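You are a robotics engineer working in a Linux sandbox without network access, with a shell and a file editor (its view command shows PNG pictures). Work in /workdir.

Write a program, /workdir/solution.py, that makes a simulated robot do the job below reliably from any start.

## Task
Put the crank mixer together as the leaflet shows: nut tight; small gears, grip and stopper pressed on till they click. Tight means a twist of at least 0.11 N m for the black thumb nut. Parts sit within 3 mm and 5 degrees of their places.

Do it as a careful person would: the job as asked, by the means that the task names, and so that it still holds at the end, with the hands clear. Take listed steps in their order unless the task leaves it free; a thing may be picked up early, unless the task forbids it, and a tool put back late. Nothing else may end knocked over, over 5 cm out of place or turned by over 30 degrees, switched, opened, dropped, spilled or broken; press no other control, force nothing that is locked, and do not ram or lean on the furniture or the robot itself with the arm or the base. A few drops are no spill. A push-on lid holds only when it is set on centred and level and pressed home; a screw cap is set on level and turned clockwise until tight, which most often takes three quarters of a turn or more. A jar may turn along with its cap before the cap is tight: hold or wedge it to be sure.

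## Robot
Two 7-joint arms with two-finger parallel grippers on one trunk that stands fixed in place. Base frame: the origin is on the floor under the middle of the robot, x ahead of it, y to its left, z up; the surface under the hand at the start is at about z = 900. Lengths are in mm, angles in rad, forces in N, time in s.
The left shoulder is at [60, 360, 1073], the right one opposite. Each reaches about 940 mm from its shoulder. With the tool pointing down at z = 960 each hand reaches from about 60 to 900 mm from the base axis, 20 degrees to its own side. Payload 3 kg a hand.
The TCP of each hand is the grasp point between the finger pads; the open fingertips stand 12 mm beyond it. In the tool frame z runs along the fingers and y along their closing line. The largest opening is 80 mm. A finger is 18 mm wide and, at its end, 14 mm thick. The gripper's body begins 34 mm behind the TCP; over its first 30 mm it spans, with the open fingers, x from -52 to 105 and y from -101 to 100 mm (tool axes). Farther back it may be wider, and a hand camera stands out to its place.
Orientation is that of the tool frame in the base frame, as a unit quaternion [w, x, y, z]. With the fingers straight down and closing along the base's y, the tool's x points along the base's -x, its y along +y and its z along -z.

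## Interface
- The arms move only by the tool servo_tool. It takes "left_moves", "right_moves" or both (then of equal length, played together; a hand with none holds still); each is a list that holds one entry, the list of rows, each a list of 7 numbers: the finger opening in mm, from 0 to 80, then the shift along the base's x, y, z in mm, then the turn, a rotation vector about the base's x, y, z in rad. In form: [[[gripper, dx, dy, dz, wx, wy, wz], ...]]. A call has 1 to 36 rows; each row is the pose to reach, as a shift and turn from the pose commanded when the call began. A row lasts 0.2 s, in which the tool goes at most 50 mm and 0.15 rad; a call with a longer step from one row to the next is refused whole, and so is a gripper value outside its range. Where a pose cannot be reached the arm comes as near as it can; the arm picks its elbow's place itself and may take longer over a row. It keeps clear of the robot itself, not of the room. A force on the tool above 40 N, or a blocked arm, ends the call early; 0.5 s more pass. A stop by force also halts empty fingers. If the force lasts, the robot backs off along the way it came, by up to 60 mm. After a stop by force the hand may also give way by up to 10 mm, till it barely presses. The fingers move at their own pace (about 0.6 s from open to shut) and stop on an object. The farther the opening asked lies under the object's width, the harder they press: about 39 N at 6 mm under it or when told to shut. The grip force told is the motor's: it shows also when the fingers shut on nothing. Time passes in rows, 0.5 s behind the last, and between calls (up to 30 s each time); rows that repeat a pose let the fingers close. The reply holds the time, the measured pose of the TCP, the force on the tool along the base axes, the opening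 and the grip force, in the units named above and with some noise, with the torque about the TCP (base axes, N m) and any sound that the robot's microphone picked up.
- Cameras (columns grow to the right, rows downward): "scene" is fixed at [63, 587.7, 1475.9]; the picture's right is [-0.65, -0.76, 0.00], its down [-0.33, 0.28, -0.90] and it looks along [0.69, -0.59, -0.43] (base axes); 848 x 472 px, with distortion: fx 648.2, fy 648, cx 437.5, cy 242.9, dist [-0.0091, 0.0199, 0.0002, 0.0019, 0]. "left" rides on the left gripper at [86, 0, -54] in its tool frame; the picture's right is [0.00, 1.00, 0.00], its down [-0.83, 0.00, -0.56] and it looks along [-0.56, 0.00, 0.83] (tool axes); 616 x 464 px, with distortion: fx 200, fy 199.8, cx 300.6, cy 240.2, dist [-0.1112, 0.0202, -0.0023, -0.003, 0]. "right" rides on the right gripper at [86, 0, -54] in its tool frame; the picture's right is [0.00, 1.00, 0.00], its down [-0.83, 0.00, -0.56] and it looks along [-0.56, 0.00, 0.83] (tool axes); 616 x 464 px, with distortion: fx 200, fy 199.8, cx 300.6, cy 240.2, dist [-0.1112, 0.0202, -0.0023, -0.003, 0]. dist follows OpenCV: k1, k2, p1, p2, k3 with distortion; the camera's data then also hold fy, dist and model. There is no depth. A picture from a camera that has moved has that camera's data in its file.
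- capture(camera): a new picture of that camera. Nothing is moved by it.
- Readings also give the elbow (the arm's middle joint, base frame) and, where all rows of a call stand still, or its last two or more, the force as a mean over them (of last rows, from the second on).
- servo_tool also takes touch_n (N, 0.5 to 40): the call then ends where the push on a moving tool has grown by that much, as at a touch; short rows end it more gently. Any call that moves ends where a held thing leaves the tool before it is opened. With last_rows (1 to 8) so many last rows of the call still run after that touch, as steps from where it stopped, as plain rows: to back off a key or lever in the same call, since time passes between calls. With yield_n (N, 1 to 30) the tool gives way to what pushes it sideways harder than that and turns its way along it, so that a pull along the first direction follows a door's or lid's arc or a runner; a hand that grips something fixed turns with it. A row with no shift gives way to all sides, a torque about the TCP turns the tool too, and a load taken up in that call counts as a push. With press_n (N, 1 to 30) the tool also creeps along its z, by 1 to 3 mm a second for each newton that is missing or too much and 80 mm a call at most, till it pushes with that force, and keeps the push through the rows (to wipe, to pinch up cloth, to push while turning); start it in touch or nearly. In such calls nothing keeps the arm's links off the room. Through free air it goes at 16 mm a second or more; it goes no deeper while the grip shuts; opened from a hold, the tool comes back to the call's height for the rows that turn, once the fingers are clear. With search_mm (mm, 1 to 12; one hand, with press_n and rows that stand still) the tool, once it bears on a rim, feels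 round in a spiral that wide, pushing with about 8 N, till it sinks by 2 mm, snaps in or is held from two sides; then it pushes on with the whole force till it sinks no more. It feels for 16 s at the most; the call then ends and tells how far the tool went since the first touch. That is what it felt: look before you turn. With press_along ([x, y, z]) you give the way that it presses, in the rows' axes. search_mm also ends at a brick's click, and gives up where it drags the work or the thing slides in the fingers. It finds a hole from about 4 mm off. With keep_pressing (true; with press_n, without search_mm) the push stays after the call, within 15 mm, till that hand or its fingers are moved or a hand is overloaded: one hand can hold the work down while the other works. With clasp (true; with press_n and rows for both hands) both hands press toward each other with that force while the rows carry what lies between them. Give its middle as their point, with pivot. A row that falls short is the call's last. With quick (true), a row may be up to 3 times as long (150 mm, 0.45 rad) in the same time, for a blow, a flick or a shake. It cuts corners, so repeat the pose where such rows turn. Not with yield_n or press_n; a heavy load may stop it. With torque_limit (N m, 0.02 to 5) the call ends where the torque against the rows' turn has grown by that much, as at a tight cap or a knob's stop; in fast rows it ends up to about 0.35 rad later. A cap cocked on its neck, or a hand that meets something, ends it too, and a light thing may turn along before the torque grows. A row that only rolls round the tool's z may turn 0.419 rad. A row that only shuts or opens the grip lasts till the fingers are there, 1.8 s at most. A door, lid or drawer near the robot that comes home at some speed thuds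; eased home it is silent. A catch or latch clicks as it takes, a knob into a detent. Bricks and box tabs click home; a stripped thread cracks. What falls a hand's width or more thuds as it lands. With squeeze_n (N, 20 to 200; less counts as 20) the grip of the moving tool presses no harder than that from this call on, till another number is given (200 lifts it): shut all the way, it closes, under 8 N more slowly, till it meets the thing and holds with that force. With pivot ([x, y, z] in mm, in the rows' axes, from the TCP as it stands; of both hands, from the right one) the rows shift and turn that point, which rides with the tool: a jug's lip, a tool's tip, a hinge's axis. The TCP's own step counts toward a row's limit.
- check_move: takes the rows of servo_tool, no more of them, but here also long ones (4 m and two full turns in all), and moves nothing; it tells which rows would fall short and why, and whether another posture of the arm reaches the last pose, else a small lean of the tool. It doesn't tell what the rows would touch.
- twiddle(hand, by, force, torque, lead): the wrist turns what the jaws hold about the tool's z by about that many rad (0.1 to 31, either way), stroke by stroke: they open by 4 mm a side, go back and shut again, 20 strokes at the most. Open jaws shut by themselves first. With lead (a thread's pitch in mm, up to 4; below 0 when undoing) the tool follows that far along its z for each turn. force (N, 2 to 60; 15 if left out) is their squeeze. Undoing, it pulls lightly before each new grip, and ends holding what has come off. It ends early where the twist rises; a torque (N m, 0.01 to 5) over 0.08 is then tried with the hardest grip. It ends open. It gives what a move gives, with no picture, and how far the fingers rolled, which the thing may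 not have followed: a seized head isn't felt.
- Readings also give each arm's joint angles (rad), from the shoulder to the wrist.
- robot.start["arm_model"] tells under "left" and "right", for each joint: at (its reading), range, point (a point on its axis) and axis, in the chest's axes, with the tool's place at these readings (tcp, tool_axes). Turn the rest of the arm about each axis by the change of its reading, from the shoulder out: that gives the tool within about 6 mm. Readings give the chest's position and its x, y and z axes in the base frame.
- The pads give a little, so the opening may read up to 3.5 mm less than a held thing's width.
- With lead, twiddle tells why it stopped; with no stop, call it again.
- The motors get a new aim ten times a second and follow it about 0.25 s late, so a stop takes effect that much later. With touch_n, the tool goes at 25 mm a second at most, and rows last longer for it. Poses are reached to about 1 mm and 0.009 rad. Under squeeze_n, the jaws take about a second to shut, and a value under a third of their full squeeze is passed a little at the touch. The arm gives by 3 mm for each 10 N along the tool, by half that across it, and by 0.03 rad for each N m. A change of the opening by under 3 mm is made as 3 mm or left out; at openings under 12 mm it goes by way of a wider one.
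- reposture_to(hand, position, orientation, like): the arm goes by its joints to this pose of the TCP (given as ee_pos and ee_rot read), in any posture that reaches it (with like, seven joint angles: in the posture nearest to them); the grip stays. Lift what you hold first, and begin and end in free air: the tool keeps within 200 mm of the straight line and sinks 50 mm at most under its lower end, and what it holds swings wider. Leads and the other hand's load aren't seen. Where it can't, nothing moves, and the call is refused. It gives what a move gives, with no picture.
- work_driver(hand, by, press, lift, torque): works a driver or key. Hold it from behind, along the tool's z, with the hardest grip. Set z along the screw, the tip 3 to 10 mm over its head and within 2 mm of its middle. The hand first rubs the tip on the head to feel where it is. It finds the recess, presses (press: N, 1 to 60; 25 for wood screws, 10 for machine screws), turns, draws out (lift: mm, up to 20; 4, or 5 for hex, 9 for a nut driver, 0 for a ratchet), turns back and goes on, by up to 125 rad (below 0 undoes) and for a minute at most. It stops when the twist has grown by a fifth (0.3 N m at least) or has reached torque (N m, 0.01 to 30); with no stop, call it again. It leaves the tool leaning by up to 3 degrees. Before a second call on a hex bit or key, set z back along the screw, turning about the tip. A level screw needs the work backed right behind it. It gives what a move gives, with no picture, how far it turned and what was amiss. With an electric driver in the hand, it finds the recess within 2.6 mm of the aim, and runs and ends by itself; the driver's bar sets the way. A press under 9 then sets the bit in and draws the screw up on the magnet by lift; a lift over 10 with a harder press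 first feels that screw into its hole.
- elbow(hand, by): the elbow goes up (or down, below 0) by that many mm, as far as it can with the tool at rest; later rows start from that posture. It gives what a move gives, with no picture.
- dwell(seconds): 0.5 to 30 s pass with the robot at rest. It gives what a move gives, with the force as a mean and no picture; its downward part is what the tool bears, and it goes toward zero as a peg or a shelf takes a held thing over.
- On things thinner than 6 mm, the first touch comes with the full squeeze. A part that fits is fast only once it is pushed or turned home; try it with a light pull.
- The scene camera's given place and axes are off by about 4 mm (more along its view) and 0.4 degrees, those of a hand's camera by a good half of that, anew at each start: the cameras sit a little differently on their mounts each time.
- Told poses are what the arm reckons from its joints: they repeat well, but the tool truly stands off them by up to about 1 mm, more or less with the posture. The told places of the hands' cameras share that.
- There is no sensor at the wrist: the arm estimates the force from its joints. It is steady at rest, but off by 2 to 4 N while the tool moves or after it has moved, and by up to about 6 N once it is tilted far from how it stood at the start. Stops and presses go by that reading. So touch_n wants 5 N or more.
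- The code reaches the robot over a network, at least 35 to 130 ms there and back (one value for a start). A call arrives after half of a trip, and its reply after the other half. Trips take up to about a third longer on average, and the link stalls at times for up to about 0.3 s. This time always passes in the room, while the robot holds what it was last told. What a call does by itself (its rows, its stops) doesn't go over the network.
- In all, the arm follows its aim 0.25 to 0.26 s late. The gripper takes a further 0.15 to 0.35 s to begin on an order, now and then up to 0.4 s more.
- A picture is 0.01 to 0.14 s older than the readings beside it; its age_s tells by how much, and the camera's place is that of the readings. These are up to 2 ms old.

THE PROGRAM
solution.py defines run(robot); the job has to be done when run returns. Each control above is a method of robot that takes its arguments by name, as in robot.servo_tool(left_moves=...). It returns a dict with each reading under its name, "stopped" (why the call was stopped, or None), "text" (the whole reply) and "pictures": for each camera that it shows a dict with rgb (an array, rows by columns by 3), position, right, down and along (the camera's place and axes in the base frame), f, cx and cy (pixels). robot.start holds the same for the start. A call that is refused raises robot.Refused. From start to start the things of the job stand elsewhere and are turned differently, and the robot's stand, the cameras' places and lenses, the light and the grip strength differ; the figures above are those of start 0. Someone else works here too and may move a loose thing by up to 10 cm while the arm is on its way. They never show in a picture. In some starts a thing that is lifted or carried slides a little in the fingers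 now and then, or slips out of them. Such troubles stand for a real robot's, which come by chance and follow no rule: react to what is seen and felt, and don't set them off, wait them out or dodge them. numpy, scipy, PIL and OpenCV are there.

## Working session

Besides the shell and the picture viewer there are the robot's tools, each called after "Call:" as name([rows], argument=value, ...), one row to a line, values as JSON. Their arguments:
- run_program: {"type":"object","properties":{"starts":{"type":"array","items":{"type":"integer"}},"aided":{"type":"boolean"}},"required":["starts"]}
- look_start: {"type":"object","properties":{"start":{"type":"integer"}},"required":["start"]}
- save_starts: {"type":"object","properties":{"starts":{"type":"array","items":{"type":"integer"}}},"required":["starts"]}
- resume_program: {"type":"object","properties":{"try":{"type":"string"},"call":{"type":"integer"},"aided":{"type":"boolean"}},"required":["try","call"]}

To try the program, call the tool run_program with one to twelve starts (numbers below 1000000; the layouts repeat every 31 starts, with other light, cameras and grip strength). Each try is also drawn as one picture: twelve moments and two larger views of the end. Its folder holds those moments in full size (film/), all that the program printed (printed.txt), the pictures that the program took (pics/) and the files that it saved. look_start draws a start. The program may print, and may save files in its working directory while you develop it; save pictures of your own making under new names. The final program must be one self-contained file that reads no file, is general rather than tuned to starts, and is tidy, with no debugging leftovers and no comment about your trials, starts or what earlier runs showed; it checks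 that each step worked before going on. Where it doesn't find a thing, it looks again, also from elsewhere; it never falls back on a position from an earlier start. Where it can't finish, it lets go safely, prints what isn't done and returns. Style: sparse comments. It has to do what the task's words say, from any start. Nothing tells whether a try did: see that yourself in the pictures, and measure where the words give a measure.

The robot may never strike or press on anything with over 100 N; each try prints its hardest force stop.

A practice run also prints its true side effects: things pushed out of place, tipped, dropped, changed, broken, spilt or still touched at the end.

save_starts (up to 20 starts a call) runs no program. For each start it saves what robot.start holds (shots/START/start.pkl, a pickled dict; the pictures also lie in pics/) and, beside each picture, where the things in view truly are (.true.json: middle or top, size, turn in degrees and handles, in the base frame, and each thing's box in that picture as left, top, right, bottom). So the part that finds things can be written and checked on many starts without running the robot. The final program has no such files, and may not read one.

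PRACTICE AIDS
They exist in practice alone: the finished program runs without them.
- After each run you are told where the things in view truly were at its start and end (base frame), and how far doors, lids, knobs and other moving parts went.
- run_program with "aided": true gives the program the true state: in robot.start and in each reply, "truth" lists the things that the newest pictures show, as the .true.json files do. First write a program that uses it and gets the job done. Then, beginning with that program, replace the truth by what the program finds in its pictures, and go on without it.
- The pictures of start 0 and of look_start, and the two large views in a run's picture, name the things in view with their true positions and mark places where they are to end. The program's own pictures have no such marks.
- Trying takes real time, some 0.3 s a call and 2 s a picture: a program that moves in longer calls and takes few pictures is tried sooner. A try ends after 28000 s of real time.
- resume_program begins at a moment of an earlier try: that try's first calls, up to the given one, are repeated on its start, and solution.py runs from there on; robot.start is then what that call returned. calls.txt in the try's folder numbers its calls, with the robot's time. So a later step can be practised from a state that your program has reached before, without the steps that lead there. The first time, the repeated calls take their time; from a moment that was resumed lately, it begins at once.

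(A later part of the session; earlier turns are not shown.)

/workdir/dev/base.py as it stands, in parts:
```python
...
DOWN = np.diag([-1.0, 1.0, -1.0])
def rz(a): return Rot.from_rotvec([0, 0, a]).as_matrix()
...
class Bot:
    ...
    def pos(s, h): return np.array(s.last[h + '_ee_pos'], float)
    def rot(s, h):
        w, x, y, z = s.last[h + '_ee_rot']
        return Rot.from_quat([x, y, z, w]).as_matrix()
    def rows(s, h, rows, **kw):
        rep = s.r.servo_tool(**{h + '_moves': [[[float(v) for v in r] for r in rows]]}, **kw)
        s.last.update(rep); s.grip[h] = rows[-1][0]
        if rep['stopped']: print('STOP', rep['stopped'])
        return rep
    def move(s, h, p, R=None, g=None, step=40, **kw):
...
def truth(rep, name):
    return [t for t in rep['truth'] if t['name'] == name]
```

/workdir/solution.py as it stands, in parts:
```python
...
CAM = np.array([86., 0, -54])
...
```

View /workdir/pics/m.png

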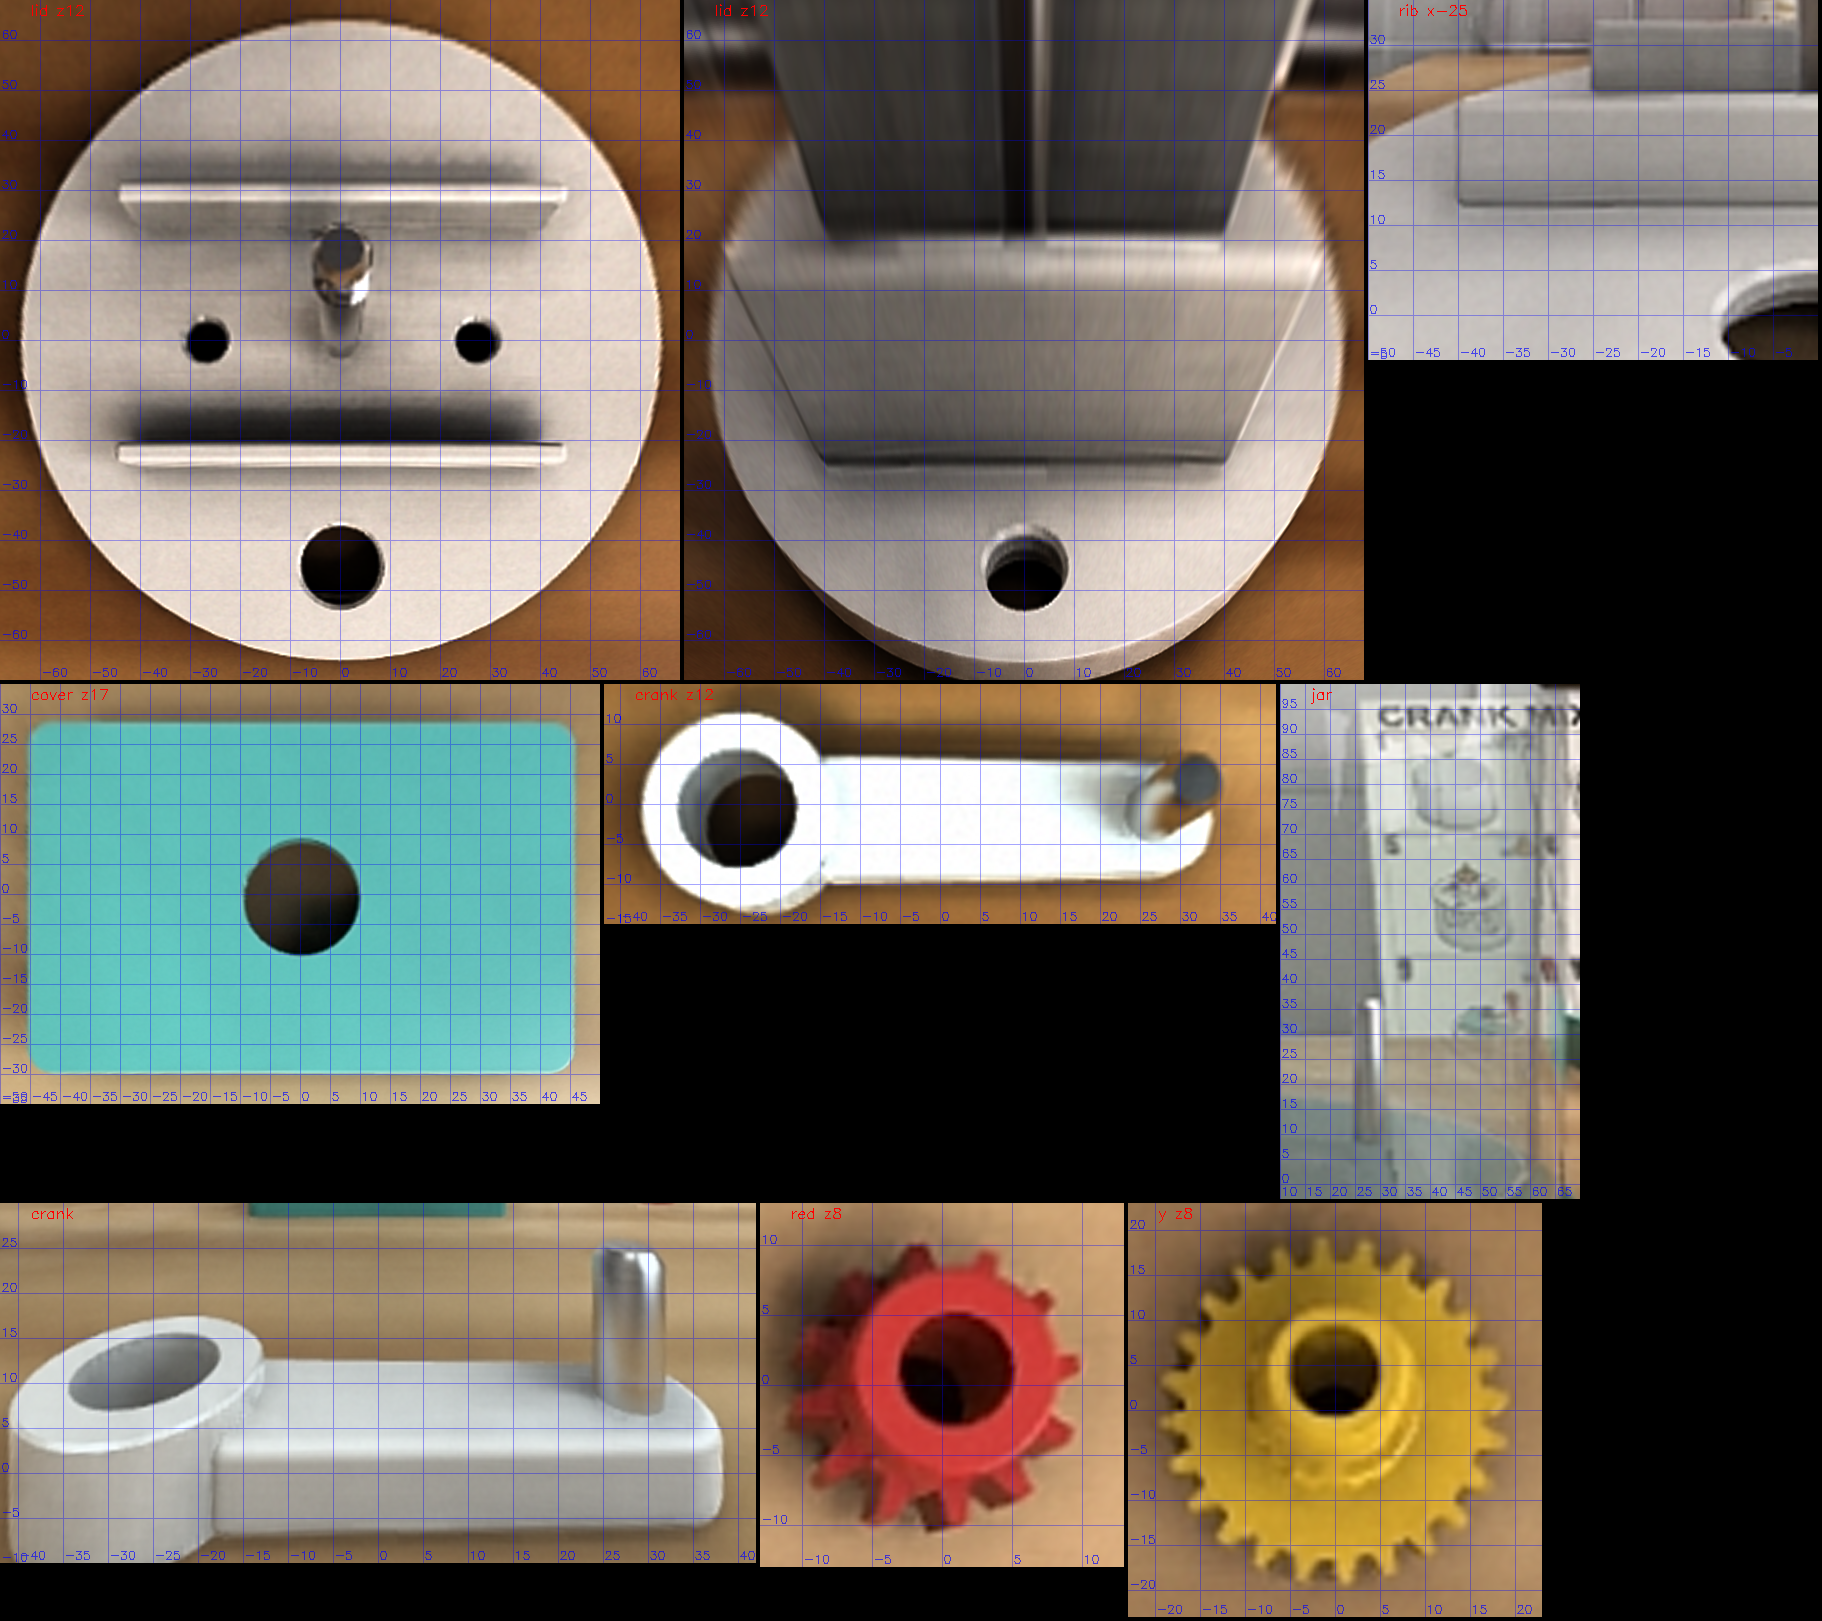

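```bash
cd /workdir; cat >> dev/base.py <<'E'

Z0 = 964.
def info(b, h, tag, rep=None):
    L = b.last
    extra = [l for l in L['text'].split('\n') if not any(l.startswith(k) for k in ('clock', 'left_', 'right_', 'chest', 'left joints', 'right joints'))]
    p = b.pos(h); w = Rot.from_matrix(b.rot(h) @ DOWN.T).as_rotvec()
    print(f"{tag}: t{L['clock']} p({p[0]:.1f},{p[1]:.1f},tip {p[2]-12-Z0:.1f}) w{np.degrees(w).round(1)} F{L[h+'_wrist_force']} M{L[h+'_moment']} g{L[h+'_gripper_width']} {L[h+'_grip_force']}", *extra)
def settle(b, h, p, R, n=4, **kw):
    b.move(h, p, R, **kw); errs = []
    for i in range(n):
        e = np.linalg.norm(b.pos(h) - p); errs.append(round(e, 2))
        if e < 0.2: break
        b.move(h, p, R)
    return errs
def tru(b, cam='scene', names=None):
    rep = b.r.capture(camera=cam); b.last.update(rep)
    pickle.dump(rep, open(f'p{b.n:03d}_{cam}.pkl', 'wb')); b.n += 1
    if names: print('   truth', b.n - 1, [(t['name'], t['centre'], t.get('yaw'), t.get('tilt'), t.get('foot_top_z')) for t in rep['truth'] if any(n in t['name'] for n in names)])
    return rep['truth']
def P(xy, tip): return np.array([xy[0], xy[1], Z0 + tip + 12])
def pick(b, h, xy, tip, yaw, opening, high=150):
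    R = rz(yaw) @ DOWN
    q = b.pos(h); b.move(h, [q[0], q[1], max(q[2], Z0 + high + 12)])
    b.move(h, P(xy, high), R, g=opening)
    e = settle(b, h, P(xy, tip + 15), R); e2 = settle(b, h, P(xy, tip), R)
    b.rows(h, [[0, 0, 0, 0, 0, 0, 0]]); info(b, h, f'grip {e} {e2}')
def carry(b, h, xy, tip, yaw, high):
    q = b.pos(h); b.move(h, P(q, high)); b.move(h, P(xy, high), rz(yaw) @ DOWN)
    e = settle(b, h, P(xy, tip), rz(yaw) @ DOWN); info(b, h, f'over {e}')
def down(b, h, xy, tip, yaw, touch=6, step=3):
    b.move(h, P(xy, tip), rz(yaw) @ DOWN, step=step, touch_n=touch); info(b, h, 'down')
def letgo(b, h, g, up=60):
    b.rows(h, [[g, 0, 0, 0, 0, 0, 0]]); b.move(h, b.pos(h) + [0, 0, up])
def press(b, h, n, rows=8):
    b.rows(h, [[b.grip[h], 0, 0, 0, 0, 0, 0]] * rows, press_n=n); info(b, h, f'press {n}')
E
cat dev/base.py > solution.py; cat >> solution.py <<'E'

def run(robot):
    b = Bot(robot)
    J = np.array(truth(robot.start, 'mixer jar')[0]['centre'][:2])
    h = 'left'
    for src, dst in (((40, 125), (0, -27)), ((125, 125), (0, 27))):
        pick(b, h, J + src, 79, 0, 30, 120)
        carry(b, h, J + dst, 79 + 42, 0, 79 + 112)
        tru(b, h, ['beater', 'jar'])
        down(b, h, J + dst, 79 + 7, 0)
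        letgo(b, h, 22); tru(b, h, ['beater', 'jar'])
    pick(b, h, J + (70, 275), 30, 0, 30)
    carry(b, h, J, 30 + 115, 0, 30 + 120); tru(b, h, ['lid', 'jar'])
    down(b, h, J, 30 + 82, 0)
    letgo(b, h, 30); tru(b, h, ['beater', 'jar', 'lid'])
    for src, dst in (((-70, 250), (0, -27)), ((-70, 315), (0, 27))):
        pick(b, h, J + src, 4, -np.pi / 2, 35)
        carry(b, h, J + dst, 4 + 113, -np.pi / 2, 155); tru(b, h, ['red gear'])
        down(b, h, J + dst, 109, -np.pi / 2)
        letgo(b, h, 30, 20); tru(b, h, ['red gear'])
        b.rows(h, [[0, 0, 0, 0, 0, 0, 0]])
        down(b, h, J + dst, 105, -np.pi / 2, step=2)
        for n in (6, 10, 15, 22): press(b, h, n)
        b.move(h, b.pos(h) + [0, 0, 50]); tru(b, h, ['red gear', 'jar', 'beater'])
    pick(b, h, J + (-70, 160), 18.5, -np.pi / 2, 35)
    carry(b, h, J, 18.5 + 143, -np.pi / 2, 170); tru(b, h, ['yellow'])
    down(b, h, J, 18.5 + 94, -np.pi / 2)
    letgo(b, h, 30); tru(b, h, ['yellow', 'jar'])
    b.move(h, [500, 330, 1200], DOWN)
E
```

```text
(no output)
```

Call:
run_program(starts=[0], aided=true)

```text
start 0: the program ran to its end; ended at 170 s after 163 calls; force stops 0; side effects: none; picture: runs/008_start0/film.png
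truly, at the start (base frame, mm): mixer jar middle [710.0, -10.0, 1010.0], turned -90.0 degrees; wire beater middle [835.0, 115.0, 1013.0], turned -90.0 degrees; wire beater middle [750.0, 115.0, 1013.0], turned -90.0 degrees; geared lid middle [780.0, 265.0, 991.0], turned -90.0 degrees; large yellow gear middle [640.0, 150.0, 979.0], turned -90.0 degrees; gear cover middle [805.0, -170.0, 973.0], turned -90.0 degrees; white crank middle [665.0, -169.0, 976.0], turned -90.0 degrees; small red gear middle [640.0, 305.0, 970.0], turned -90.0 degrees; small red gear middle [640.0, 240.0, 970.0], turned -90.0 degrees; black thumb nut middle [665.0, -280.0, 972.0], turned -90.0 degrees; red crank grip middle [805.0, -280.0, 980.0], turned -90.0 degrees; teal stopper middle [735.0, -345.0, 974.0], turned -90.0 degrees; pastry board middle [735.0, -10.0, 942.0], turned -90.0 degrees; kitchen scale tare button middle [714.0, 415.0, 919.0], slid to -0.0 (shut 0.0, open 2.0)
truly, at the end (base frame, mm): mixer jar middle [710.0, -10.0, 1010.0], turned -90.0 degrees; wire beater middle [835.0, 115.0, 1013.0], turned -90.0 degrees; wire beater middle [710.0, -37.0, 1022.0], turned -90.0 degrees; geared lid middle [710.0, -11.0, 1076.0], turned -90.0 degrees; large yellow gear middle [710.0, -11.0, 1076.0], turned -95.0 degrees; gear cover middle [805.0, -170.0, 973.0], turned -90.0 degrees; white crank middle [665.0, -169.0, 976.0], turned -90.0 degrees; small red gear middle [657.0, 236.0, 970.0], turned -97.0 degrees; small red gear middle [710.0, -37.0, 1068.0], turned -91.0 degrees; black thumb nut middle [665.0, -280.0, 972.0], turned -90.0 degrees; red crank grip middle [805.0, -280.0, 980.0], turned -90.0 degrees; teal stopper middle [735.0, -345.0, 974.0], turned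 -90.0 degrees; kitchen scale tare button middle [714.0, 415.0, 919.0], slid to -0.0 (shut 0.0, open 2.0); pastry board middle [735.0, -10.0, 942.0], turned -90.0 degrees; kitchen scale middle [800.0, 470.0, 909.0], turned -90.0 degrees; silicone spatula middle [640.0, 670.0, 906.0], turned -90.0 degrees
truly, parts that move: kitchen scale tare button slides from 0 (shut) to 2 (open) mm: -0 at the start, -0 to -0 on the way, -0 at the end; dial turns from 0 (shut) to 355 (open) degrees: 0 at the start, 0 to 0 on the way, 0 at the end
[  0.    0.  -89.8] F[1.6, 0.7, -1.1] M[0.03, 0.22, -0.04] g0.0 30.4
   truth 9 [('small red gear', [657.0, 236.0, 970.0], -97.0, 0, [964.0, 977.0]), ('small red gear', [710.0, -37.0, 1068.0], -91.0, 0, [1062.0, 1075.0])]
down: t128.5 p(710.3,17.3,tip 109.5) w[  0.    0.  -89.8] F[0.8, 0.2, -0.8] M[0.1, 0.11, 0.12] g0.0 29.9
   truth 10 [('small red gear', [657.0, 236.0, 970.0], -97.0, 0, [964.0, 977.0]), ('small red gear', [710.0, -37.0, 1068.0], -91.0, 0, [1062.0, 1075.0])]
down: t135.2 p(710.5,17.1,tip 105.0) w[ -0.   -0.  -90.4] F[-0.2, 0.5, -0.5] M[-0.07, 0.02, 0.1] g0.0 30.3
press 6: t137.4 p(710.1,17.1,tip 97.5) w[  0.1  -0.1 -90.4] F[-0.4, -0.3, 5.8] M[0.16, 0.0, 0.07] g0.0 30.0
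press 10: t139.5 p(710.1,17.1,tip 97.5) w[  0.1  -0.3 -90.4] F[-0.6, 0.0, 10.2] M[0.15, 0.05, 0.08] g0.0 30.2
press 15: t141.7 p(710.1,17.1,tip 97.5) w[  0.1  -0.3 -90.4] F[-1.2, 0.3, 16.2] M[0.19, 0.13, 0.06] g0.0 29.7
press 22: t143.8 p(710.1,17.1,tip 97.5) w[  0.1  -0.4 -90.4] F[-1.7, 0.9, 22.2] M[0.23, 0.2, 0.04] g0.0 30.5
   truth 11 [('mixer jar', [710.0, -10.0, 1010.0], -90.0, 0, [964.0, 1056.0]), ('wire beater', [835.0, 115.0, 1013.0], -90.0, 0, [964.0, 1063.0]), ('wire beater', [710.0, -37.0, 1022.0], -90.0, 0, [973.0, 1072.0]), ('small red gear', [657.0, 236.0, 970.0], -97.0, 0, [964.0, 977.0]), ('small red gear', [710.0, -37.0, 1068.0], -91.0, 0, [1062.0, 1075.0])]
grip [np.float64(0.97), np.float64(0.4), np.float64(0.81), np.float64(1.12)] [np.float64(0.57), np.float64(0.59), np.float64(0.82), np.float64(0.99)]: t156.0 p(640.1,149.7,tip 19.0) w[  0.1  -0.4 -89.8] F[0.0, 0.3, 3.6] M[0.12, -0.04, -0.04] g12.9 39.2
over [np.float64(0.41), np.float64(0.46), np.float64(0.76), np.float64(0.44)]: t163.2 p(709.8,-10.2,tip 161.5) w[ -0.   -0.  -90.2] F[-0.2, -0.9, -0.1] M[0.19, -0.01, -0.02] g12.9 38.9
   truth 12 [('large yellow gear', [709.0, -12.0, 1121.0], -102.0, 1, [1106.0, 1137.0])]
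STOP stopped in row 4 (left hand): the force on the tool changed by as much as was asked; the commanded pose now lies on the row's line, as far along as the tool got
down: t164.6 p(710.7,-9.6,tip 156.8) w[  0.    0.  -89.7] F[-0.5, -0.9, -0.1] M[0.17, -0.09, -0.13] g12.9 38.7 stopped in row 4 (left hand): the force on the tool changed by as much as was asked; the commanded pose now lies on the row's line, as far along as the tool got
   truth 13 [('mixer jar', [710.0, -10.0, 1010.0], -90.0, 0, [964.0, 1056.0]), ('large yellow gear', [710.0, -11.0, 1076.0], -95.0, 0, [1061.0, 1091.0])]
```

```bash
cd /workdir; sed -e 's/np.float64//g' -e 's/stopped in row \([0-9]*\) (left hand): the force on the tool changed by as much as was asked; the commanded pose now lies on the row.s line, as far along as the tool got/TOUCH row \1/g' runs/008_start0/printed.txt | cut -c1-330 | head -48
```

```text
grip [(0.81), (1.1), (0.47), (0.24)] [(0.98), (0.22), (1.19), (0.52)]: t12.2 p(750.1,115.7,tip 79.6) w[ 0.1 -0.3  0. ] F[0.7, -0.1, 0.0] M[0.04, 0.07, -0.03] g6.2 38.4
over [(1.02), (0.85), (0.73), (0.81)]: t19.2 p(709.9,-36.3,tip 120.9) w[0.  0.  0.3] F[-0.3, 0.2, -0.2] M[-0.04, -0.07, -0.05] g6.2 39.5
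   truth 0 [('mixer jar', [710.0, -10.0, 1010.0], -90.0, 0, [964.0, 1056.0]), ('wire beater', [835.0, 115.0, 1013.0], -90.0, 0, [964.0, 1063.0]), ('wire beater', [710.0, -36.0, 1055.0], -90.0, 0, [1005.0, 1105.0])]
down: t22.2 p(710.5,-37.1,tip 88.4) w[ 0.   0.  -0.2] F[-0.6, -0.5, 3.2] M[0.17, -0.03, 0.16] g6.2 39.1
   truth 1 [('mixer jar', [710.0, -10.0, 1010.0], -90.0, 0, [964.0, 1056.0]), ('wire beater', [835.0, 115.0, 1013.0], -90.0, 0, [964.0, 1063.0]), ('wire beater', [710.0, -37.0, 1022.0], -90.0, 0, [973.0, 1072.0])]
grip [(158.55), (138.67), (128.71), (118.04)] [(101.07), (95.79), (90.5), (85.84)]: t35.6 p(778.3,64.2,tip 103.6) w[-0.2 -0.3  0.3] F[-0.2, -0.2, -0.1] M[0.06, -0.07, -0.02] g0.0 29.2
over [(0.87), (1.24), (0.78), (0.45)]: t41.6 p(710.7,16.3,tip 120.4) w[0.2 0.1 0.3] F[-0.4, 0.2, -0.6] M[-0.03, -0.11, 0.01] g0.0 29.1
   truth 2 [('mixer jar', [710.0, -10.0, 1010.0], -90.0, 0, [964.0, 1056.0]), ('wire beater', [835.0, 115.0, 1013.0], -90.0, 0, [964.0, 1063.0]), ('wire beater', [710.0, -37.0, 1022.0], -90.0, 0, [973.0, 1072.0])]
down: t44.9 p(709.8,17.8,tip 86.0) w[-0.3  0.1 -0.1] F[-0.3, -0.1, 0.4] M[0.06, -0.07, 0.09] g0.0 29.2
   truth 3 [('mixer jar', [710.0, -10.0, 1010.0], -90.0, 0, [964.0, 1056.0]), ('wire beater', [835.0, 115.0, 1013.0], -90.0, 0, [964.0, 1063.0]), ('wire beater', [710.0, -37.0, 1022.0], -90.0, 0, [973.0, 1072.0])]
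grip [(0.81), (1.24), (0.86), (0.57)] [(0.66), (1.1), (0.42), (1.03)]: t58.9 p(780.0,264.8,tip 31.0) w[ 0.2 -0.3 -0.1] F[-1.3, 0.1, -0.1] M[0.07, -0.09, -0.1] g7.2 38.9
over [(1.02), (1.0), (0.73), (1.0)]: t66.0 p(710.7,-10.4,tip 145.6) w[-0.2 -0.2  0. ] F[0.3, 0.0, 0.1] M[0.15, -0.02, 0.04] g7.2 38.8
   truth 4 [('mixer jar', [710.0, -10.0, 1010.0], -90.0, 0, [964.0, 1056.0]), ('geared lid', [711.0, -11.0, 1106.0], -90.0, 0, [1078.0, 1133.0]), ('lid', [1010.0, 0.0, 944.0], -82.0, 0, [939.0, 949.0])]
down: t69.0 p(710.0,-10.2,tip 116.0) w[ 0.  -0.2  0. ] F[0.4, -0.4, 5.2] M[0.09, 0.0, 0.07] g7.2 38.8
   truth 5 [('mixer jar', [710.0, -10.0, 1010.0], -90.0, 0, [964.0, 1056.0]), ('wire beater', [835.0, 115.0, 1013.0], -90.0, 0, [964.0, 1063.0]), ('wire beater', [710.0, -37.0, 1022.0], -90.0, 0, [973.0, 1072.0]), ('geared lid', [710.0, -10.0, 1076.0], -90.0, 0, [1049.0, 1103.0]), ('lid', [1010.0, 0.0, 944.0], -82.0, 0, [939.0, 
grip [(1.34), (1.15), (1.05), (0.79)] [(0.54), (0.65), (0.62), (0.32)]: t84.9 p(640.1,240.2,tip 4.1) w[  0.3   0.1 -89.8] F[0.7, 0.2, 0.7] M[0.03, 0.07, -0.1] g15.6 38.8
over [(0.75), (1.03), (0.42), (0.41)]: t92.4 p(709.9,-36.6,tip 117.4) w[ -0.1  -0.1 -89.9] F[-0.3, -0.9, 0.0] M[0.21, -0.07, 0.03] g15.6 39.2
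   truth 6 [('small red gear', [640.0, 305.0, 970.0], -90.0, 0, [964.0, 977.0]), ('small red gear', [710.0, -37.0, 1084.0], -90.0, 1, [1077.0, 1090.0])]
down: t93.7 p(710.4,-37.4,tip 109.6) w[ -0.3  -0.3 -90.4] F[-0.3, -1.0, 2.3] M[0.15, 0.04, 0.05] g15.6 39.0
   truth 7 [('small red gear', [640.0, 305.0, 970.0], -90.0, 0, [964.0, 977.0]), ('small red gear', [710.0, -37.0, 1069.0], -91.0, 0, [1063.0, 1076.0])]
STOP TOUCH row 12
down: t99.8 p(710.5,-37.0,tip 112.5) w[  0.4   0.4 -89.8] F[0.0, -0.1, 1.0] M[0.18, -0.03, -0.01] g0.0 30.0 TOUCH row 12
press 6: t102.0 p(710.5,-37.0,tip 112.4) w[  0.4   0.1 -89.9] F[-0.3, 0.0, 6.3] M[0.18, -0.01, 0.0] g0.0 30.3
press 10: t104.1 p(710.4,-37.0,tip 112.3) w[  0.4  -0.1 -89.9] F[-0.1, 0.0, 9.7] M[0.19, -0.04, 0.01] g0.0 30.5
press 15: t106.3 p(710.3,-37.1,tip 111.4) w[  0.5  -0.3 -89.9] F[-0.3, 0.0, 15.1] M[0.15, -0.04, 0.06] g0.0 30.4 heard: snap
press 22: t108.4 p(710.5,-37.2,tip 111.3) w[  0.5  -0.5 -89.9] F[-0.7, 0.4, 21.9] M[0.16, 0.02, 0.05] g0.0 30.5
   truth 8 [('mixer jar', [710.0, -10.0, 1010.0], -90.0, 0, [964.0, 1056.0]), ('wire beater', [835.0, 115.0, 1013.0], -90.0, 0, [964.0, 1063.0]), ('wire beater', [710.0, -37.0, 1022.0], -90.0, 0, [973.0, 1072.0]), ('small red gear', [640.0, 305.0, 970.0], -90.0, 0, [964.0, 977.0]), ('small red gear', [710.0, -37.0, 1068.0], -91.
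grip [(0.73), (0.37), (0.24), (0.81)] [(0.1)]: t119.8 p(640.0,305.1,tip 4.1) w[ -0.4  -0.  -90.4] F[-0.7, -0.3, 1.1] M[0.06, -0.08, 0.11] g0.0 30.6
over [(1.16), (1.08), (0.41), (1.24)]: t127.3 p(710.4,17.3,tip 116.6) w[  0.    0.  -89.8] F[1.6, 0.7, -1.1] M[0.03, 0.22, -0.04] g0.0 30.4
   truth 9 [('small red gear', [657.0, 236.0, 970.0], -97.0, 0, [964.0, 977.0]), ('small red gear', [710.0, -37.0, 1068.0], -91.0, 0, [1062.0, 1075.0])]
down: t128.5 p(710.3,17.3,tip 109.5) w[  0.    0.  -89.8] F[0.8, 0.2, -0.8] M[0.1, 0.11, 0.12] g0.0 29.9
   truth 10 [('small red gear', [657.0, 236.0, 970.0], -97.0, 0, [964.0, 977.0]), ('small red gear', [710.0, -37.0, 1068.0], -91.0, 0, [1062.0, 1075.0])]
down: t135.2 p(710.5,17.1,tip 105.0) w[ -0.   -0.  -90.4] F[-0.2, 0.5, -0.5] M[-0.07, 0.02, 0.1] g0.0 30.3
press 6: t137.4 p(710.1,17.1,tip 97.5) w[  0.1  -0.1 -90.4] F[-0.4, -0.3, 5.8] M[0.16, 0.0, 0.07] g0.0 30.0
press 10: t139.5 p(710.1,17.1,tip 97.5) w[  0.1  -0.3 -90.4] F[-0.6, 0.0, 10.2] M[0.15, 0.05, 0.08] g0.0 30.2
press 15: t141.7 p(710.1,17.1,tip 97.5) w[  0.1  -0.3 -90.4] F[-1.2, 0.3, 16.2] M[0.19, 0.13, 0.06] g0.0 29.7
press 22: t143.8 p(710.1,17.1,tip 97.5) w[  0.1  -0.4 -90.4] F[-1.7, 0.9, 22.2] M[0.23, 0.2, 0.04] g0.0 30.5
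   truth 11 [('mixer jar', [710.0, -10.0, 1010.0], -90.0, 0, [964.0, 1056.0]), ('wire beater', [835.0, 115.0, 1013.0], -90.0, 0, [964.0, 1063.0]), ('wire beater', [710.0, -37.0, 1022.0], -90.0, 0, [973.0, 1072.0]), ('small red gear', [657.0, 236.0, 970.0], -97.0, 0, [964.0, 977.0]), ('small red gear', [710.0, -37.0, 1068.0], -91
grip [(0.97), (0.4), (0.81), (1.12)] [(0.57), (0.59), (0.82), (0.99)]: t156.0 p(640.1,149.7,tip 19.0) w[  0.1  -0.4 -89.8] F[0.0, 0.3, 3.6] M[0.12, -0.04, -0.04] g12.9 39.2
over [(0.41), (0.46), (0.76), (0.44)]: t163.2 p(709.8,-10.2,tip 161.5) w[ -0.   -0.  -90.2] F[-0.2, -0.9, -0.1] M[0.19, -0.01, -0.02] g12.9 38.9
   truth 12 [('large yellow gear', [709.0, -12.0, 1121.0], -102.0, 1, [1106.0, 1137.0])]
STOP TOUCH row 4
down: t164.6 p(710.7,-9.6,tip 156.8) w[  0.    0.  -89.7] F[-0.5, -0.9, -0.1] M[0.17, -0.09, -0.13] g12.9 38.7 TOUCH row 4
   truth 13 [('mixer jar', [710.0, -10.0, 1010.0], -90.0, 0, [964.0, 1056.0]), ('large yellow gear', [710.0, -11.0, 1076.0], -95.0, 0, [1061.0, 1091.0])]
```

```bash
cd /workdir; cat dev/base.py > solution.py; cat >> solution.py <<'E'

def run(robot):
    b = Bot(robot); h = 'left'
    c = b.pos(h).copy()
    def st(tag, d, n=1, hold=0, **kw):
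        nonlocal c
        d = np.array(d, float)
        b.rows(h, [[80, *(d * (i + 1) / n), 0, 0, 0] for i in range(n)] + [[80, *d, 0, 0, 0]] * hold, **kw); c = c + d
        w = Rot.from_matrix(b.rot(h) @ DOWN.T).as_rotvec()
        print(tag, (b.pos(h) - c).round(1), np.degrees(w).round(1), b.last['left_wrist_force'], b.last['clock'])
    st('big', [60, -60, -100], 4)
    for i in range(3): st('zero', [0, 0, 0])
    for s in (0.05, 0.2, 0.5, 1, 3):
        for sg in (1, 1, 1, -1, -1, -1): st(f'x{sg*s}', [sg * s, 0, 0])
    for i in range(5): st('z-2', [0, 0, -2])
    for i in range(4): st('z-2 hold', [0, 0, -2], hold=3)
    for i in range(4): st('z-2 touch', [0, 0, -2], touch_n=8)
    for i in range(4): st('z+5 slow', [0, 0, 5], 5)
E
```

```text
(no output)
```

Call:
run_program(starts=[0])

```text
start 0: the program ran to its end; ended at 45 s after 51 calls; force stops 0; side effects: none; picture: runs/009_start0/film.png
truly, at the start (base frame, mm): mixer jar middle [710.0, -10.0, 1010.0], turned -90.0 degrees; wire beater middle [835.0, 115.0, 1013.0], turned -90.0 degrees; wire beater middle [750.0, 115.0, 1013.0], turned -90.0 degrees; geared lid middle [780.0, 265.0, 991.0], turned -90.0 degrees; large yellow gear middle [640.0, 150.0, 979.0], turned -90.0 degrees; gear cover middle [805.0, -170.0, 973.0], turned -90.0 degrees; white crank middle [665.0, -169.0, 976.0], turned -90.0 degrees; small red gear middle [640.0, 305.0, 970.0], turned -90.0 degrees; small red gear middle [640.0, 240.0, 970.0], turned -90.0 degrees; black thumb nut middle [665.0, -280.0, 972.0], turned -90.0 degrees; red crank grip middle [805.0, -280.0, 980.0], turned -90.0 degrees; teal stopper middle [735.0, -345.0, 974.0], turned -90.0 degrees; pastry board middle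 [735.0, -10.0, 942.0], turned -90.0 degrees; kitchen scale tare button middle [714.0, 415.0, 919.0], slid to -0.0 (shut 0.0, open 2.0)
truly, at the end (base frame, mm): mixer jar middle [710.0, -10.0, 1010.0], turned -90.0 degrees; wire beater middle [835.0, 115.0, 1013.0], turned -90.0 degrees; wire beater middle [750.0, 115.0, 1013.0], turned -90.0 degrees; geared lid middle [780.0, 265.0, 991.0], turned -90.0 degrees; large yellow gear middle [640.0, 150.0, 979.0], turned -90.0 degrees; gear cover middle [805.0, -170.0, 973.0], turned -90.0 degrees; white crank middle [665.0, -169.0, 976.0], turned -90.0 degrees; small red gear middle [640.0, 305.0, 970.0], turned -90.0 degrees; small red gear middle [640.0, 240.0, 970.0], turned -90.0 degrees; black thumb nut middle [665.0, -280.0, 972.0], turned -90.0 degrees; red crank grip middle [805.0, -280.0, 980.0], turned -90.0 degrees; teal stopper middle [735.0, -345.0, 974.0], turned -90.0 degrees; pastry board middle [735.0, -10.0, 942.0], turned -90.0 degrees; kitchen scale tare button middle [714.0, 415.0, 919.0], slid to -0.0 (shut 0.0, open 2.0); dial middle [940.0, 300.0, 948.0], turned to 0.0 degrees (shut 0.0, open 355.0); kitchen timer middle [940.0, 300.0, 917.0], turned -90.0 degrees
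truly, parts that move: kitchen scale tare button slides from 0 (shut) to 2 (open) mm: -0 at the start, -0 to -0 on the way, -0 at the end; dial turns from 0 (shut) to 355 (open) degrees: 0 at the start, 0 to 0 on the way, 0 at the end
0. ] [0. 0. 0.] [0.3, 0.0, 0.7] 5.9
x-0.05 [-0.4 -0.1  0. ] [0. 0. 0.] [0.3, 0.0, 0.6] 6.7
x-0.05 [-0.3 -0.1  0. ] [0. 0. 0.] [0.3, 0.0, 0.6] 7.4
x-0.05 [-0.3 -0.1  0. ] [0. 0. 0.] [0.4, 0.0, 0.6] 8.2
x0.2 [-0.5 -0.1  0. ] [0. 0. 0.] [0.3, 0.0, 0.6] 8.9
x0.2 [-0.7 -0.1  0. ] [0. 0. 0.] [0.4, 0.0, 0.6] 9.7
x0.2 [-0.9 -0.1  0. ] [0. 0. 0.] [0.4, 0.0, 0.6] 10.4
x-0.2 [-0.7 -0.1  0. ] [0. 0. 0.] [0.4, 0.0, 0.6] 11.2
x-0.2 [-0.5 -0.1  0. ] [0. 0. 0.] [0.3, 0.0, 0.7] 11.9
x-0.2 [-0.3 -0.1  0. ] [0. 0. 0.] [0.4, 0.0, 0.6] 12.7
x0.5 [-0.8 -0.1  0. ] [0. 0. 0.] [0.4, 0.0, 0.6] 13.4
x0.5 [0.3 0.  0.1] [0. 0. 0.] [0.3, -0.6, 0.3] 14.1
x0.5 [-0.3  0.   0.2] [0. 0. 0.] [0.3, -0.5, 0.3] 14.9
x-0.5 [0.2 0.  0.2] [0. 0. 0.] [0.3, -0.6, 0.3] 15.6
x-0.5 [0.7 0.  0.2] [0. 0. 0.] [0.3, -0.6, 0.3] 16.4
x-0.5 [-0.5 -0.1  0.2] [0. 0. 0.] [0.3, -0.4, 0.0] 17.2
x1 [ 0.   0.1 -0.1] [0. 0. 0.] [-0.1, -0.3, -0.1] 17.9
x1 [ 0.5 -0.2  0.3] [0. 0. 0.] [-0.2, 0.4, -0.2] 18.7
x1 [-0.5  0.   0.2] [0. 0. 0.] [-0.6, 0.3, -0.2] 19.4
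x-1 [0.5 0.  0.2] [0. 0. 0.] [-0.5, 0.3, -0.2] 20.2
x-1 [0.  0.  0.4] [0. 0. 0.] [-0.2, 0.8, -0.4] 20.9
x-1 [-0.2 -0.4  0.5] [ 0.  -0.1  0. ] [-0.3, 0.4, -0.4] 21.7
x3 [-0.3  0.   0. ] [0. 0. 0.] [-0.7, 0.4, -0.8] 22.4
x3 [-0.5  0.2 -0.3] [0. 0. 0.] [-1.2, 0.4, -0.6] 23.2
x3 [ 0.   0.2 -0.2] [0. 0. 0.] [-0.6, 0.2, -0.8] 23.9
x-3 [ 0.5  0.1 -0.3] [0. 0. 0.] [-0.4, 0.4, -0.9] 24.7
x-3 [-0.3 -0.1 -0.4] [0. 0. 0.] [0.0, 0.6, -0.9] 25.4
x-3 [ 0.  -0.2 -0.2] [ 0.  -0.1  0. ] [0.4, 0.2, -0.5] 26.2
z-2 [ 0.1 -0.3 -0.3] [0. 0. 0.] [0.2, 0.1, 0.2] 26.9
z-2 [-0.1 -0.2  0.1] [0. 0. 0.] [-0.1, 0.2, 0.3] 27.7
z-2 [ 0.1 -0.4 -0.1] [0. 0. 0.] [-0.3, 0.5, 0.3] 28.5
z-2 [-0.2 -0.5  0. ] [0. 0. 0.] [-0.2, 0.4, 0.4] 29.3
z-2 [-0.1 -0.2  0. ] [0. 0. 0.] [0.4, 0.1, -0.1] 30.0
z-2 hold [-0.2 -0.5  0.2] [0. 0. 0.] [0.4, 0.2, -0.4] 31.4
z-2 hold [ 0.  -0.4 -0.2] [0. 0. 0.] [0.1, 0.7, -1.1] 32.7
z-2 hold [-0.1 -0.5  0.3] [0. 0. 0.] [0.1, 0.7, -0.9] 34.1
z-2 hold [ 0.  -0.3  0.2] [0. 0. 0.] [-0.1, 0.6, -0.1] 35.4
z-2 touch [-0.3 -0.5  0. ] [0. 0. 0.] [-0.3, 0.2, -0.5] 36.2
z-2 touch [-0.1 -0.3  0. ] [0. 0. 0.] [-0.2, -0.4, 0.1] 36.9
z-2 touch [-0.2 -0.5 -0.3] [0. 0. 0.] [-0.5, -0.4, 0.1] 37.6
z-2 touch [-0.3 -0.4 -0.4] [0. 0. 0.] [-0.5, -0.3, -0.1] 38.4
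z+5 slow [-0.2 -0.4  0. ] [0. 0. 0.] [-1.3, -1.1, -0.6] 40.0
z+5 slow [ 0.  -0.7 -0.3] [0. 0. 0.] [-1.1, -0.4, -1.2] 41.5
z+5 slow [0.1 0.3 0. ] [0. 0. 0.] [-0.2, 0.8, -1.0] 43.0
z+5 slow [0.4 0.1 0.2] [ 0.  -0.1  0. ] [0.0, 0.7, -1.1] 44.6
```

```bash
cd /workdir; cat > dev/aided.py <<'E'
import numpy as np, cv2, pickle
from scipy.spatial.transform import Rotation as Rot
DOWN = np.diag([-1.0, 1.0, -1.0]); CAM = np.array([86., 0, -54]); Z0 = 964.; Q = np.pi / 2
def rz(a): return Rot.from_rotvec([0, 0, a]).as_matrix()
def ry(a): return Rot.from_rotvec([0, a, 0]).as_matrix()
def axes(yaw, tilt): return rz(yaw) @ ry(-tilt) @ DOWN
class Arm:
    n = 0
    def __init__(s, robot, name):
        s.robot, s.name = robot, name
        s.shoulder = np.array([60, 360 if name == 'left' else -360, 1073.])
        s.read(robot.start); s.aim_p, s.aim_R, s.trust = s.p, s.R, 1
        yaw = np.arctan2(-s.R[0, 1], s.R[1, 1]); s.at = np.r_[s.p, yaw, np.arcsin(s.R[2, 0] * -1)]; s.opening = float(np.clip(s.width, 0, 80))
    def read(s, rep):
        s.rep = rep; s.p = np.array(rep[s.name + '_ee_pos'], float); s.R = Rot.from_quat(np.roll(rep[s.name + '_ee_rot'], -1)).as_matrix()
        s.width = rep[s.name + '_gripper_width']; s.force = np.array(rep[s.name + '_wrist_force'])
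    def stretch(s, q):
        z = axes(q[3], q[4])[:, 2]; r = np.array(q[:3]) - 207 * z - s.shoulder; a = r @ z
        return np.hypot(np.linalg.norm(r - a * z) - 88, a)
    def send(s, rows, free=True, **kw):
        rep = s.robot.servo_tool(**{s.name + '_moves': [[[float(s.opening), *map(float, r)] for r in rows]]}, **kw); s.read(rep)
        s.aim_p = s.aim_p + rows[-1][:3]; s.aim_R = Rot.from_rotvec(rows[-1][3:]).as_matrix() @ s.aim_R
        if rep['stopped'] or not free or np.linalg.norm(s.p - s.aim_p) > 2: s.trust = 0
        k = 1 / (s.trust + 1)
        s.aim_p = s.aim_p + k * (s.p - s.aim_p); s.aim_R = Rot.from_rotvec(k * Rot.from_matrix(s.R @ s.aim_R.T).as_rotvec()).as_matrix() @ s.aim_R
        s.trust = min(s.trust + 1, 7) if free and not rep['stopped'] else 0
        s.at[:3] = s.aim_p
        return rep
    def go(s, *goals, step=35, opening=None, **kw):
        if opening is not None: s.opening = opening
        pts = []; a = s.at.copy()
        for g in goals:
            g = np.array(g, float); d = g - a
            n = int(max(1, np.ceil(np.linalg.norm(d[:3]) / step), np.ceil(np.hypot(d[3], d[4]) / 0.13)))
            pts += [a + d * (i + 1) / n for i in range(n)]; a = g
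        for i in range(0, len(pts), 22):
            part = pts[i:i + 22]
            rep = s.send([np.r_[q[:3] - s.aim_p, Rot.from_matrix(axes(q[3], q[4]) @ s.aim_R.T).as_rotvec()] for q in part], **kw)
            s.at[3:] = part[-1][3:]
            if rep['stopped']: break
        if rep['stopped'] and 'touch_n' not in kw or not rep['stopped'] and np.linalg.norm(s.p - a[:3]) > 3: s.info('OFF %s' % a.round(1))
        return rep
    def jaws(s, opening): s.opening = opening; t = s.trust; s.send([np.zeros(6)]); s.trust = min(t, s.trust)
    def press(s, n, rows=6, **kw):
        s.send([np.zeros(6)] * rows, free=False, press_n=n, press_along=[0, 0, -1], **kw); s.info(f'  press {n}')
    def info(s, tag):
        L = s.rep
        extra = [l for l in L['text'].split('\n') if not any(l.startswith(k) for k in ('clock', 'left_', 'right_', 'chest', 'left joints', 'right joints'))]
        extra = ['TOUCH' if 'as much as was asked' in l else l for l in extra]
        print(f"{tag}: t{L['clock']} ({s.p[0]:.1f},{s.p[1]:.1f},tip {s.p[2]-12-Z0:.1f}) F{s.force} g{s.width}", *extra)
    def snap(s, tag):
        rep = s.robot.capture(camera=s.name); s.read(rep)
        pickle.dump(rep, open(f'p{Arm.n:03d}_{s.name}_{tag}.pkl', 'wb')); Arm.n += 1
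        return rep['truth']
def pose(xy, tip, yaw=0, tilt=0): return np.array([xy[0], xy[1], Z0 + tip + 12, yaw, tilt], float)
def up(q, d): return q + np.array([0, 0, d, 0, 0])
def over(xy, z, yaw=0, tilt=0, back=0):
    c = np.array([xy[0] - back * np.cos(yaw), xy[1] - back * np.sin(yaw), Z0 + z])
    return np.r_[c - axes(yaw, tilt) @ CAM, yaw, tilt]
def find(T, name, near):
    c = [t for t in T if t['name'] == name]
    return min(c, key=lambda t: np.hypot(*(np.array(t['centre'][:2]) - near[:2]))) if c else None
def short(t): return t and (t['centre'], t['yaw'] + 90, t['tilt'], [z - Z0 for z in t['foot_top_z']])
def travel(a, q, high, **kw):
    z = Z0 + 12 + high; A = a.at.copy(); B = q.copy(); A[2] = max(A[2], z); B[2] = max(B[2], z)
    for w in (A, B):
        while a.stretch(w) > 712: w[:2] -= 3 * (w[:2] - a.shoulder[:2]) / np.linalg.norm(w[:2] - a.shoulder[:2])
    return a.go(A, B, q, **kw)
class Lost(Exception): pass
def pick(a, name, tag, xy, tip, top, yaw, tilt, opening, off=(0, 0), high=115):
    for k in range(3):
        travel(a, pose(xy + np.array(off), top + 22, yaw, tilt), high, opening=opening)
        t = find(a.snap(tag + '_pre'), name, xy)
        if t is None: raise Lost(tag)
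        d = np.array(t['centre'][:2]) - xy
        if np.hypot(*d) > 2: print('MOVED', tag, d, t['yaw'] + 90, 'try', k); xy = xy + d; continue
        q = pose(xy + np.array(off), tip, yaw, tilt)
        a.go(q, step=8, touch_n=10); a.jaws(0)
        if a.width > 2: break
        a.info('MISSED'); a.go(up(a.at, 60), opening=opening)
    ref = a.R.T @ (np.array(t['centre']) - a.p), a.R.T @ rz(np.radians(t['yaw']))
    a.go(up(a.at, 15), step=8); inhand(a, name, tag + '_lift', ref)
    return ref
def inhand(a, name, tag, ref):
    t = find(a.snap(tag), name, a.p)
    if t is None: print(tag, 'NOT SEEN', a.width); return np.zeros(3)
    d = a.R.T @ (np.array(t['centre']) - a.p) - ref[0]; M = a.R @ ref[1]
    dy = (t['yaw'] - np.degrees(np.arctan2(M[1, 0], M[0, 0])) + 180) % 360 - 180
    if np.linalg.norm(d) > 1.3 or abs(dy) > 2.5 or t['tilt'] > 1: print('SLID', tag, d.round(1), round(dy), t['tilt'], 'g', a.width, short(t))
    if a.width < 2: raise Lost(tag)
    return a.R @ d
def put(a, name, tag, ref, xy, hover, seat, yaw, tilt, high):
    rep = travel(a, pose(xy, hover, yaw, tilt), high, step=30)
    d = inhand(a, name, tag + '_over', ref)
    if np.hypot(*d[:2]) > 1.3: xy = xy - d[:2]; a.go(pose(xy, hover, yaw, tilt))
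    a.go(pose(xy, seat, yaw, tilt), step=3, touch_n=7)
    if a.p[2] - 12 - Z0 > seat + 4:
        a.info(tag + ' blocked'); a.press(8, search_mm=3)
        a.go(pose(a.p, seat, yaw, tilt), step=3, touch_n=9)
    a.info(tag + ' down')
def done(a, name, tag, opening, rise=25):
    a.jaws(opening); a.go(up(a.at, rise)); print('  ->', tag, short(find(a.snap(tag + '_done'), name, a.p)))
def calib(a, xy):
    for yaw, tilt, z in ((0, 0, 150), (0.8, -0.4, 190), (-0.8, -0.4, 190), (0, 0.25, 140)):
        a.go(over(xy, z, yaw, tilt, back=150 * np.tan(0.45 + tilt))); a.snap('cal')
def run(robot):
    L, R = Arm(robot, 'left'), Arm(robot, 'right')
    J = J0 = np.array(find(robot.start['truth'], 'mixer jar', np.zeros(2))['centre'][:2])
    for a, sg in ((L, 1), (R, -1)):
        calib(a, J0 + [-250, sg * 230]); a.go(over(J0 + [25, sg * 200], 260, back=130)); a.snap('survey')
    park = {a: np.array([480, sg * 330, 1200, -sg * 0.5, 0]) for a, sg in ((L, 1), (R, -1))}
    R.go(park[R])
    jy = 0
    for k in range(4):
        travel(L, over(J, 185, -0.5, 0.0, back=70), 125); t = find(L.snap('jar'), 'mixer jar', J)
        L.go(over(J, 150, -0.5, 0.35, back=120)); t = find(L.snap('jar2'), 'mixer jar', J)
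        if np.hypot(*(t['centre'][:2] - J)) > 2: print('jar at', short(t))
        J = np.array(t['centre'][:2]); jy = np.radians(t['yaw'] + 90)
        if max(np.hypot(*(J - a.shoulder[:2])) for a in (L, R)) < 736: break
        G = np.stack(np.meshgrid(np.arange(-150, 150, 2), np.arange(-150, 150, 2)), -1).reshape(-1, 2) + J
        G = G[np.max([np.linalg.norm(G - a.shoulder[:2], axis=1) for a in (L, R)], 0) < 728]; g = G[np.argmin(np.linalg.norm(G - J, axis=1))]
        u = np.array([-0.7071, 0.7071]) * 59
        travel(L, pose(J + u, 110, Q / 2, 0), 125, opening=30); L.snap('wall'); L.go(pose(J + u, 70, Q / 2, 0), step=6, touch_n=8); L.jaws(0); L.info('wall')
        L.go(pose(g + u, 71, Q / 2, 0), step=6); L.info('slid'); L.jaws(30); L.go(up(L.at, 50)); J = g
    on = lambda x, y: J + (rz(jy) @ [x, y, 0])[:2]
    a = L
    for i, (src, y) in enumerate((((40, 125), -27), ((125, 125), 27))):
        n = 'wire beater'; ref = pick(a, n, f'beater{i}', J0 + src, 67, 99, -0.5, 0.35, 30)
        put(a, n, f'beater{i}', ref, on(0, y), 67 + 45, 67 + 7, -0.5 + jy, 0.35, 67 + 108); done(a, n, f'beater{i}', 24, 60)
    n = 'geared lid'; ref = pick(a, n, 'lid', J0 + (70, 275), 28, 54, -0.5, 0.0, 30)
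    put(a, n, 'lid', ref, J, 28 + 115, 28 + 83, -0.5 + jy, 0.0, 28 + 116); done(a, n, 'lid', 30, 40)
    for i, (src, y) in enumerate((((-70, 250), -27), ((-70, 315), 27))):
        n = 'small red gear'; ref = pick(a, n, f'red{i}', J0 + src, 4, 13, -Q, 0, 35, high=150)
        put(a, n, f'red{i}', ref, on(0, y), 4 + 118, 110, -Q + jy, 0, 152); done(a, n, f'red{i}', 26, 12)
        a.jaws(0); a.go(pose(on(0, y), 110, -Q + jy), step=2, touch_n=6); a.press(20); done(a, n, f'red{i}p', 0, 25)
    n = 'large yellow gear'; ref = pick(a, n, 'yellow', J0 + (-70, 160), 18.5, 30, -Q, 0, 35, high=150)
    put(a, n, 'yellow', ref, J, 18.5 + 146, 18.5 + 95, -Q + jy, 0, 165); done(a, n, 'yellow', 30, 40)
    L.go(park[L]); a = R
    n = 'gear cover'; ref = pick(a, n, 'cover', J0 + (95, -160), 3, 17, Q, 0, 78, high=150)
    put(a, n, 'cover', ref, J, 3 + 146, 3 + 95, Q + jy, 0, 150); done(a, n, 'cover', 76, 45)
    n = 'white crank'; ref = pick(a, n, 'crank', J0 + (-45, -159), 1.5, 25, Q, 0, 45, off=(0, 23), high=150)
    put(a, n, 'crank', ref, J, 1.5 + 146, 1.5 + 112, Q + jy, 0, 150); done(a, n, 'crank', 40, 35)
    n = 'black thumb nut'; ref = pick(a, n, 'nut', J0 + (-45, -270), 3, 16, Q, 0, 45, high=150)
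    travel(a, pose(J, 3 + 146, Q + jy), 152, step=30); inhand(a, n, 'nut_over', ref)
    a.go(pose(J, 3 + 125, Q + jy), step=2, touch_n=6); a.info('nut down')
    for k in range(3):
        rep = robot.twiddle(hand=a.name, by=20, force=15, torque=0.16, lead=1.25); a.read(rep); a.info('twiddle'); print(rep['right_moment'], rep['right_ee_rot'])
        T = a.snap('nut_tw'); print([(t['name'], short(t)) for t in T if t['name'] in (n, 'white crank', 'mixer jar')])
        if 'twist' in rep['text']: break
    a.aim_p, a.aim_R, a.trust = a.p, a.R, 0; a.at[:3] = a.p; a.at[3] = np.arctan2(-a.R[0, 1], a.R[1, 1])
    done(a, n, 'nut', 40, 30)
    n = 'red crank grip'; ref = pick(a, n, 'grip', J0 + (95, -270), 17, 32, Q, 0, 45, high=155)
    put(a, n, 'grip', ref, on(0, -52), 17 + 148, 17 + 120, Q + jy, 0, 165)
    for f in (12, 20, 28): a.press(f)
    done(a, n, 'grip', 40, 35)
    n = 'teal stopper'; ref = pick(a, n, 'stopper', J0 + (25, -335), 10, 21, 0, 0.2, 45, high=165)
    put(a, n, 'stopper', ref, on(-45, 0), 10 + 112, 10 + 88, jy, 0.2, 165)
    for f in (12, 20, 28): a.press(f)
    done(a, n, 'stopper', 40, 70)
    a.go(over(J, 240, 0.5, 0, back=110)); print([(t['name'], short(t)) for t in a.snap('end')])
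    R.go(park[R])
E
cp dev/aided.py solution.py
```

```text
(no output)
```

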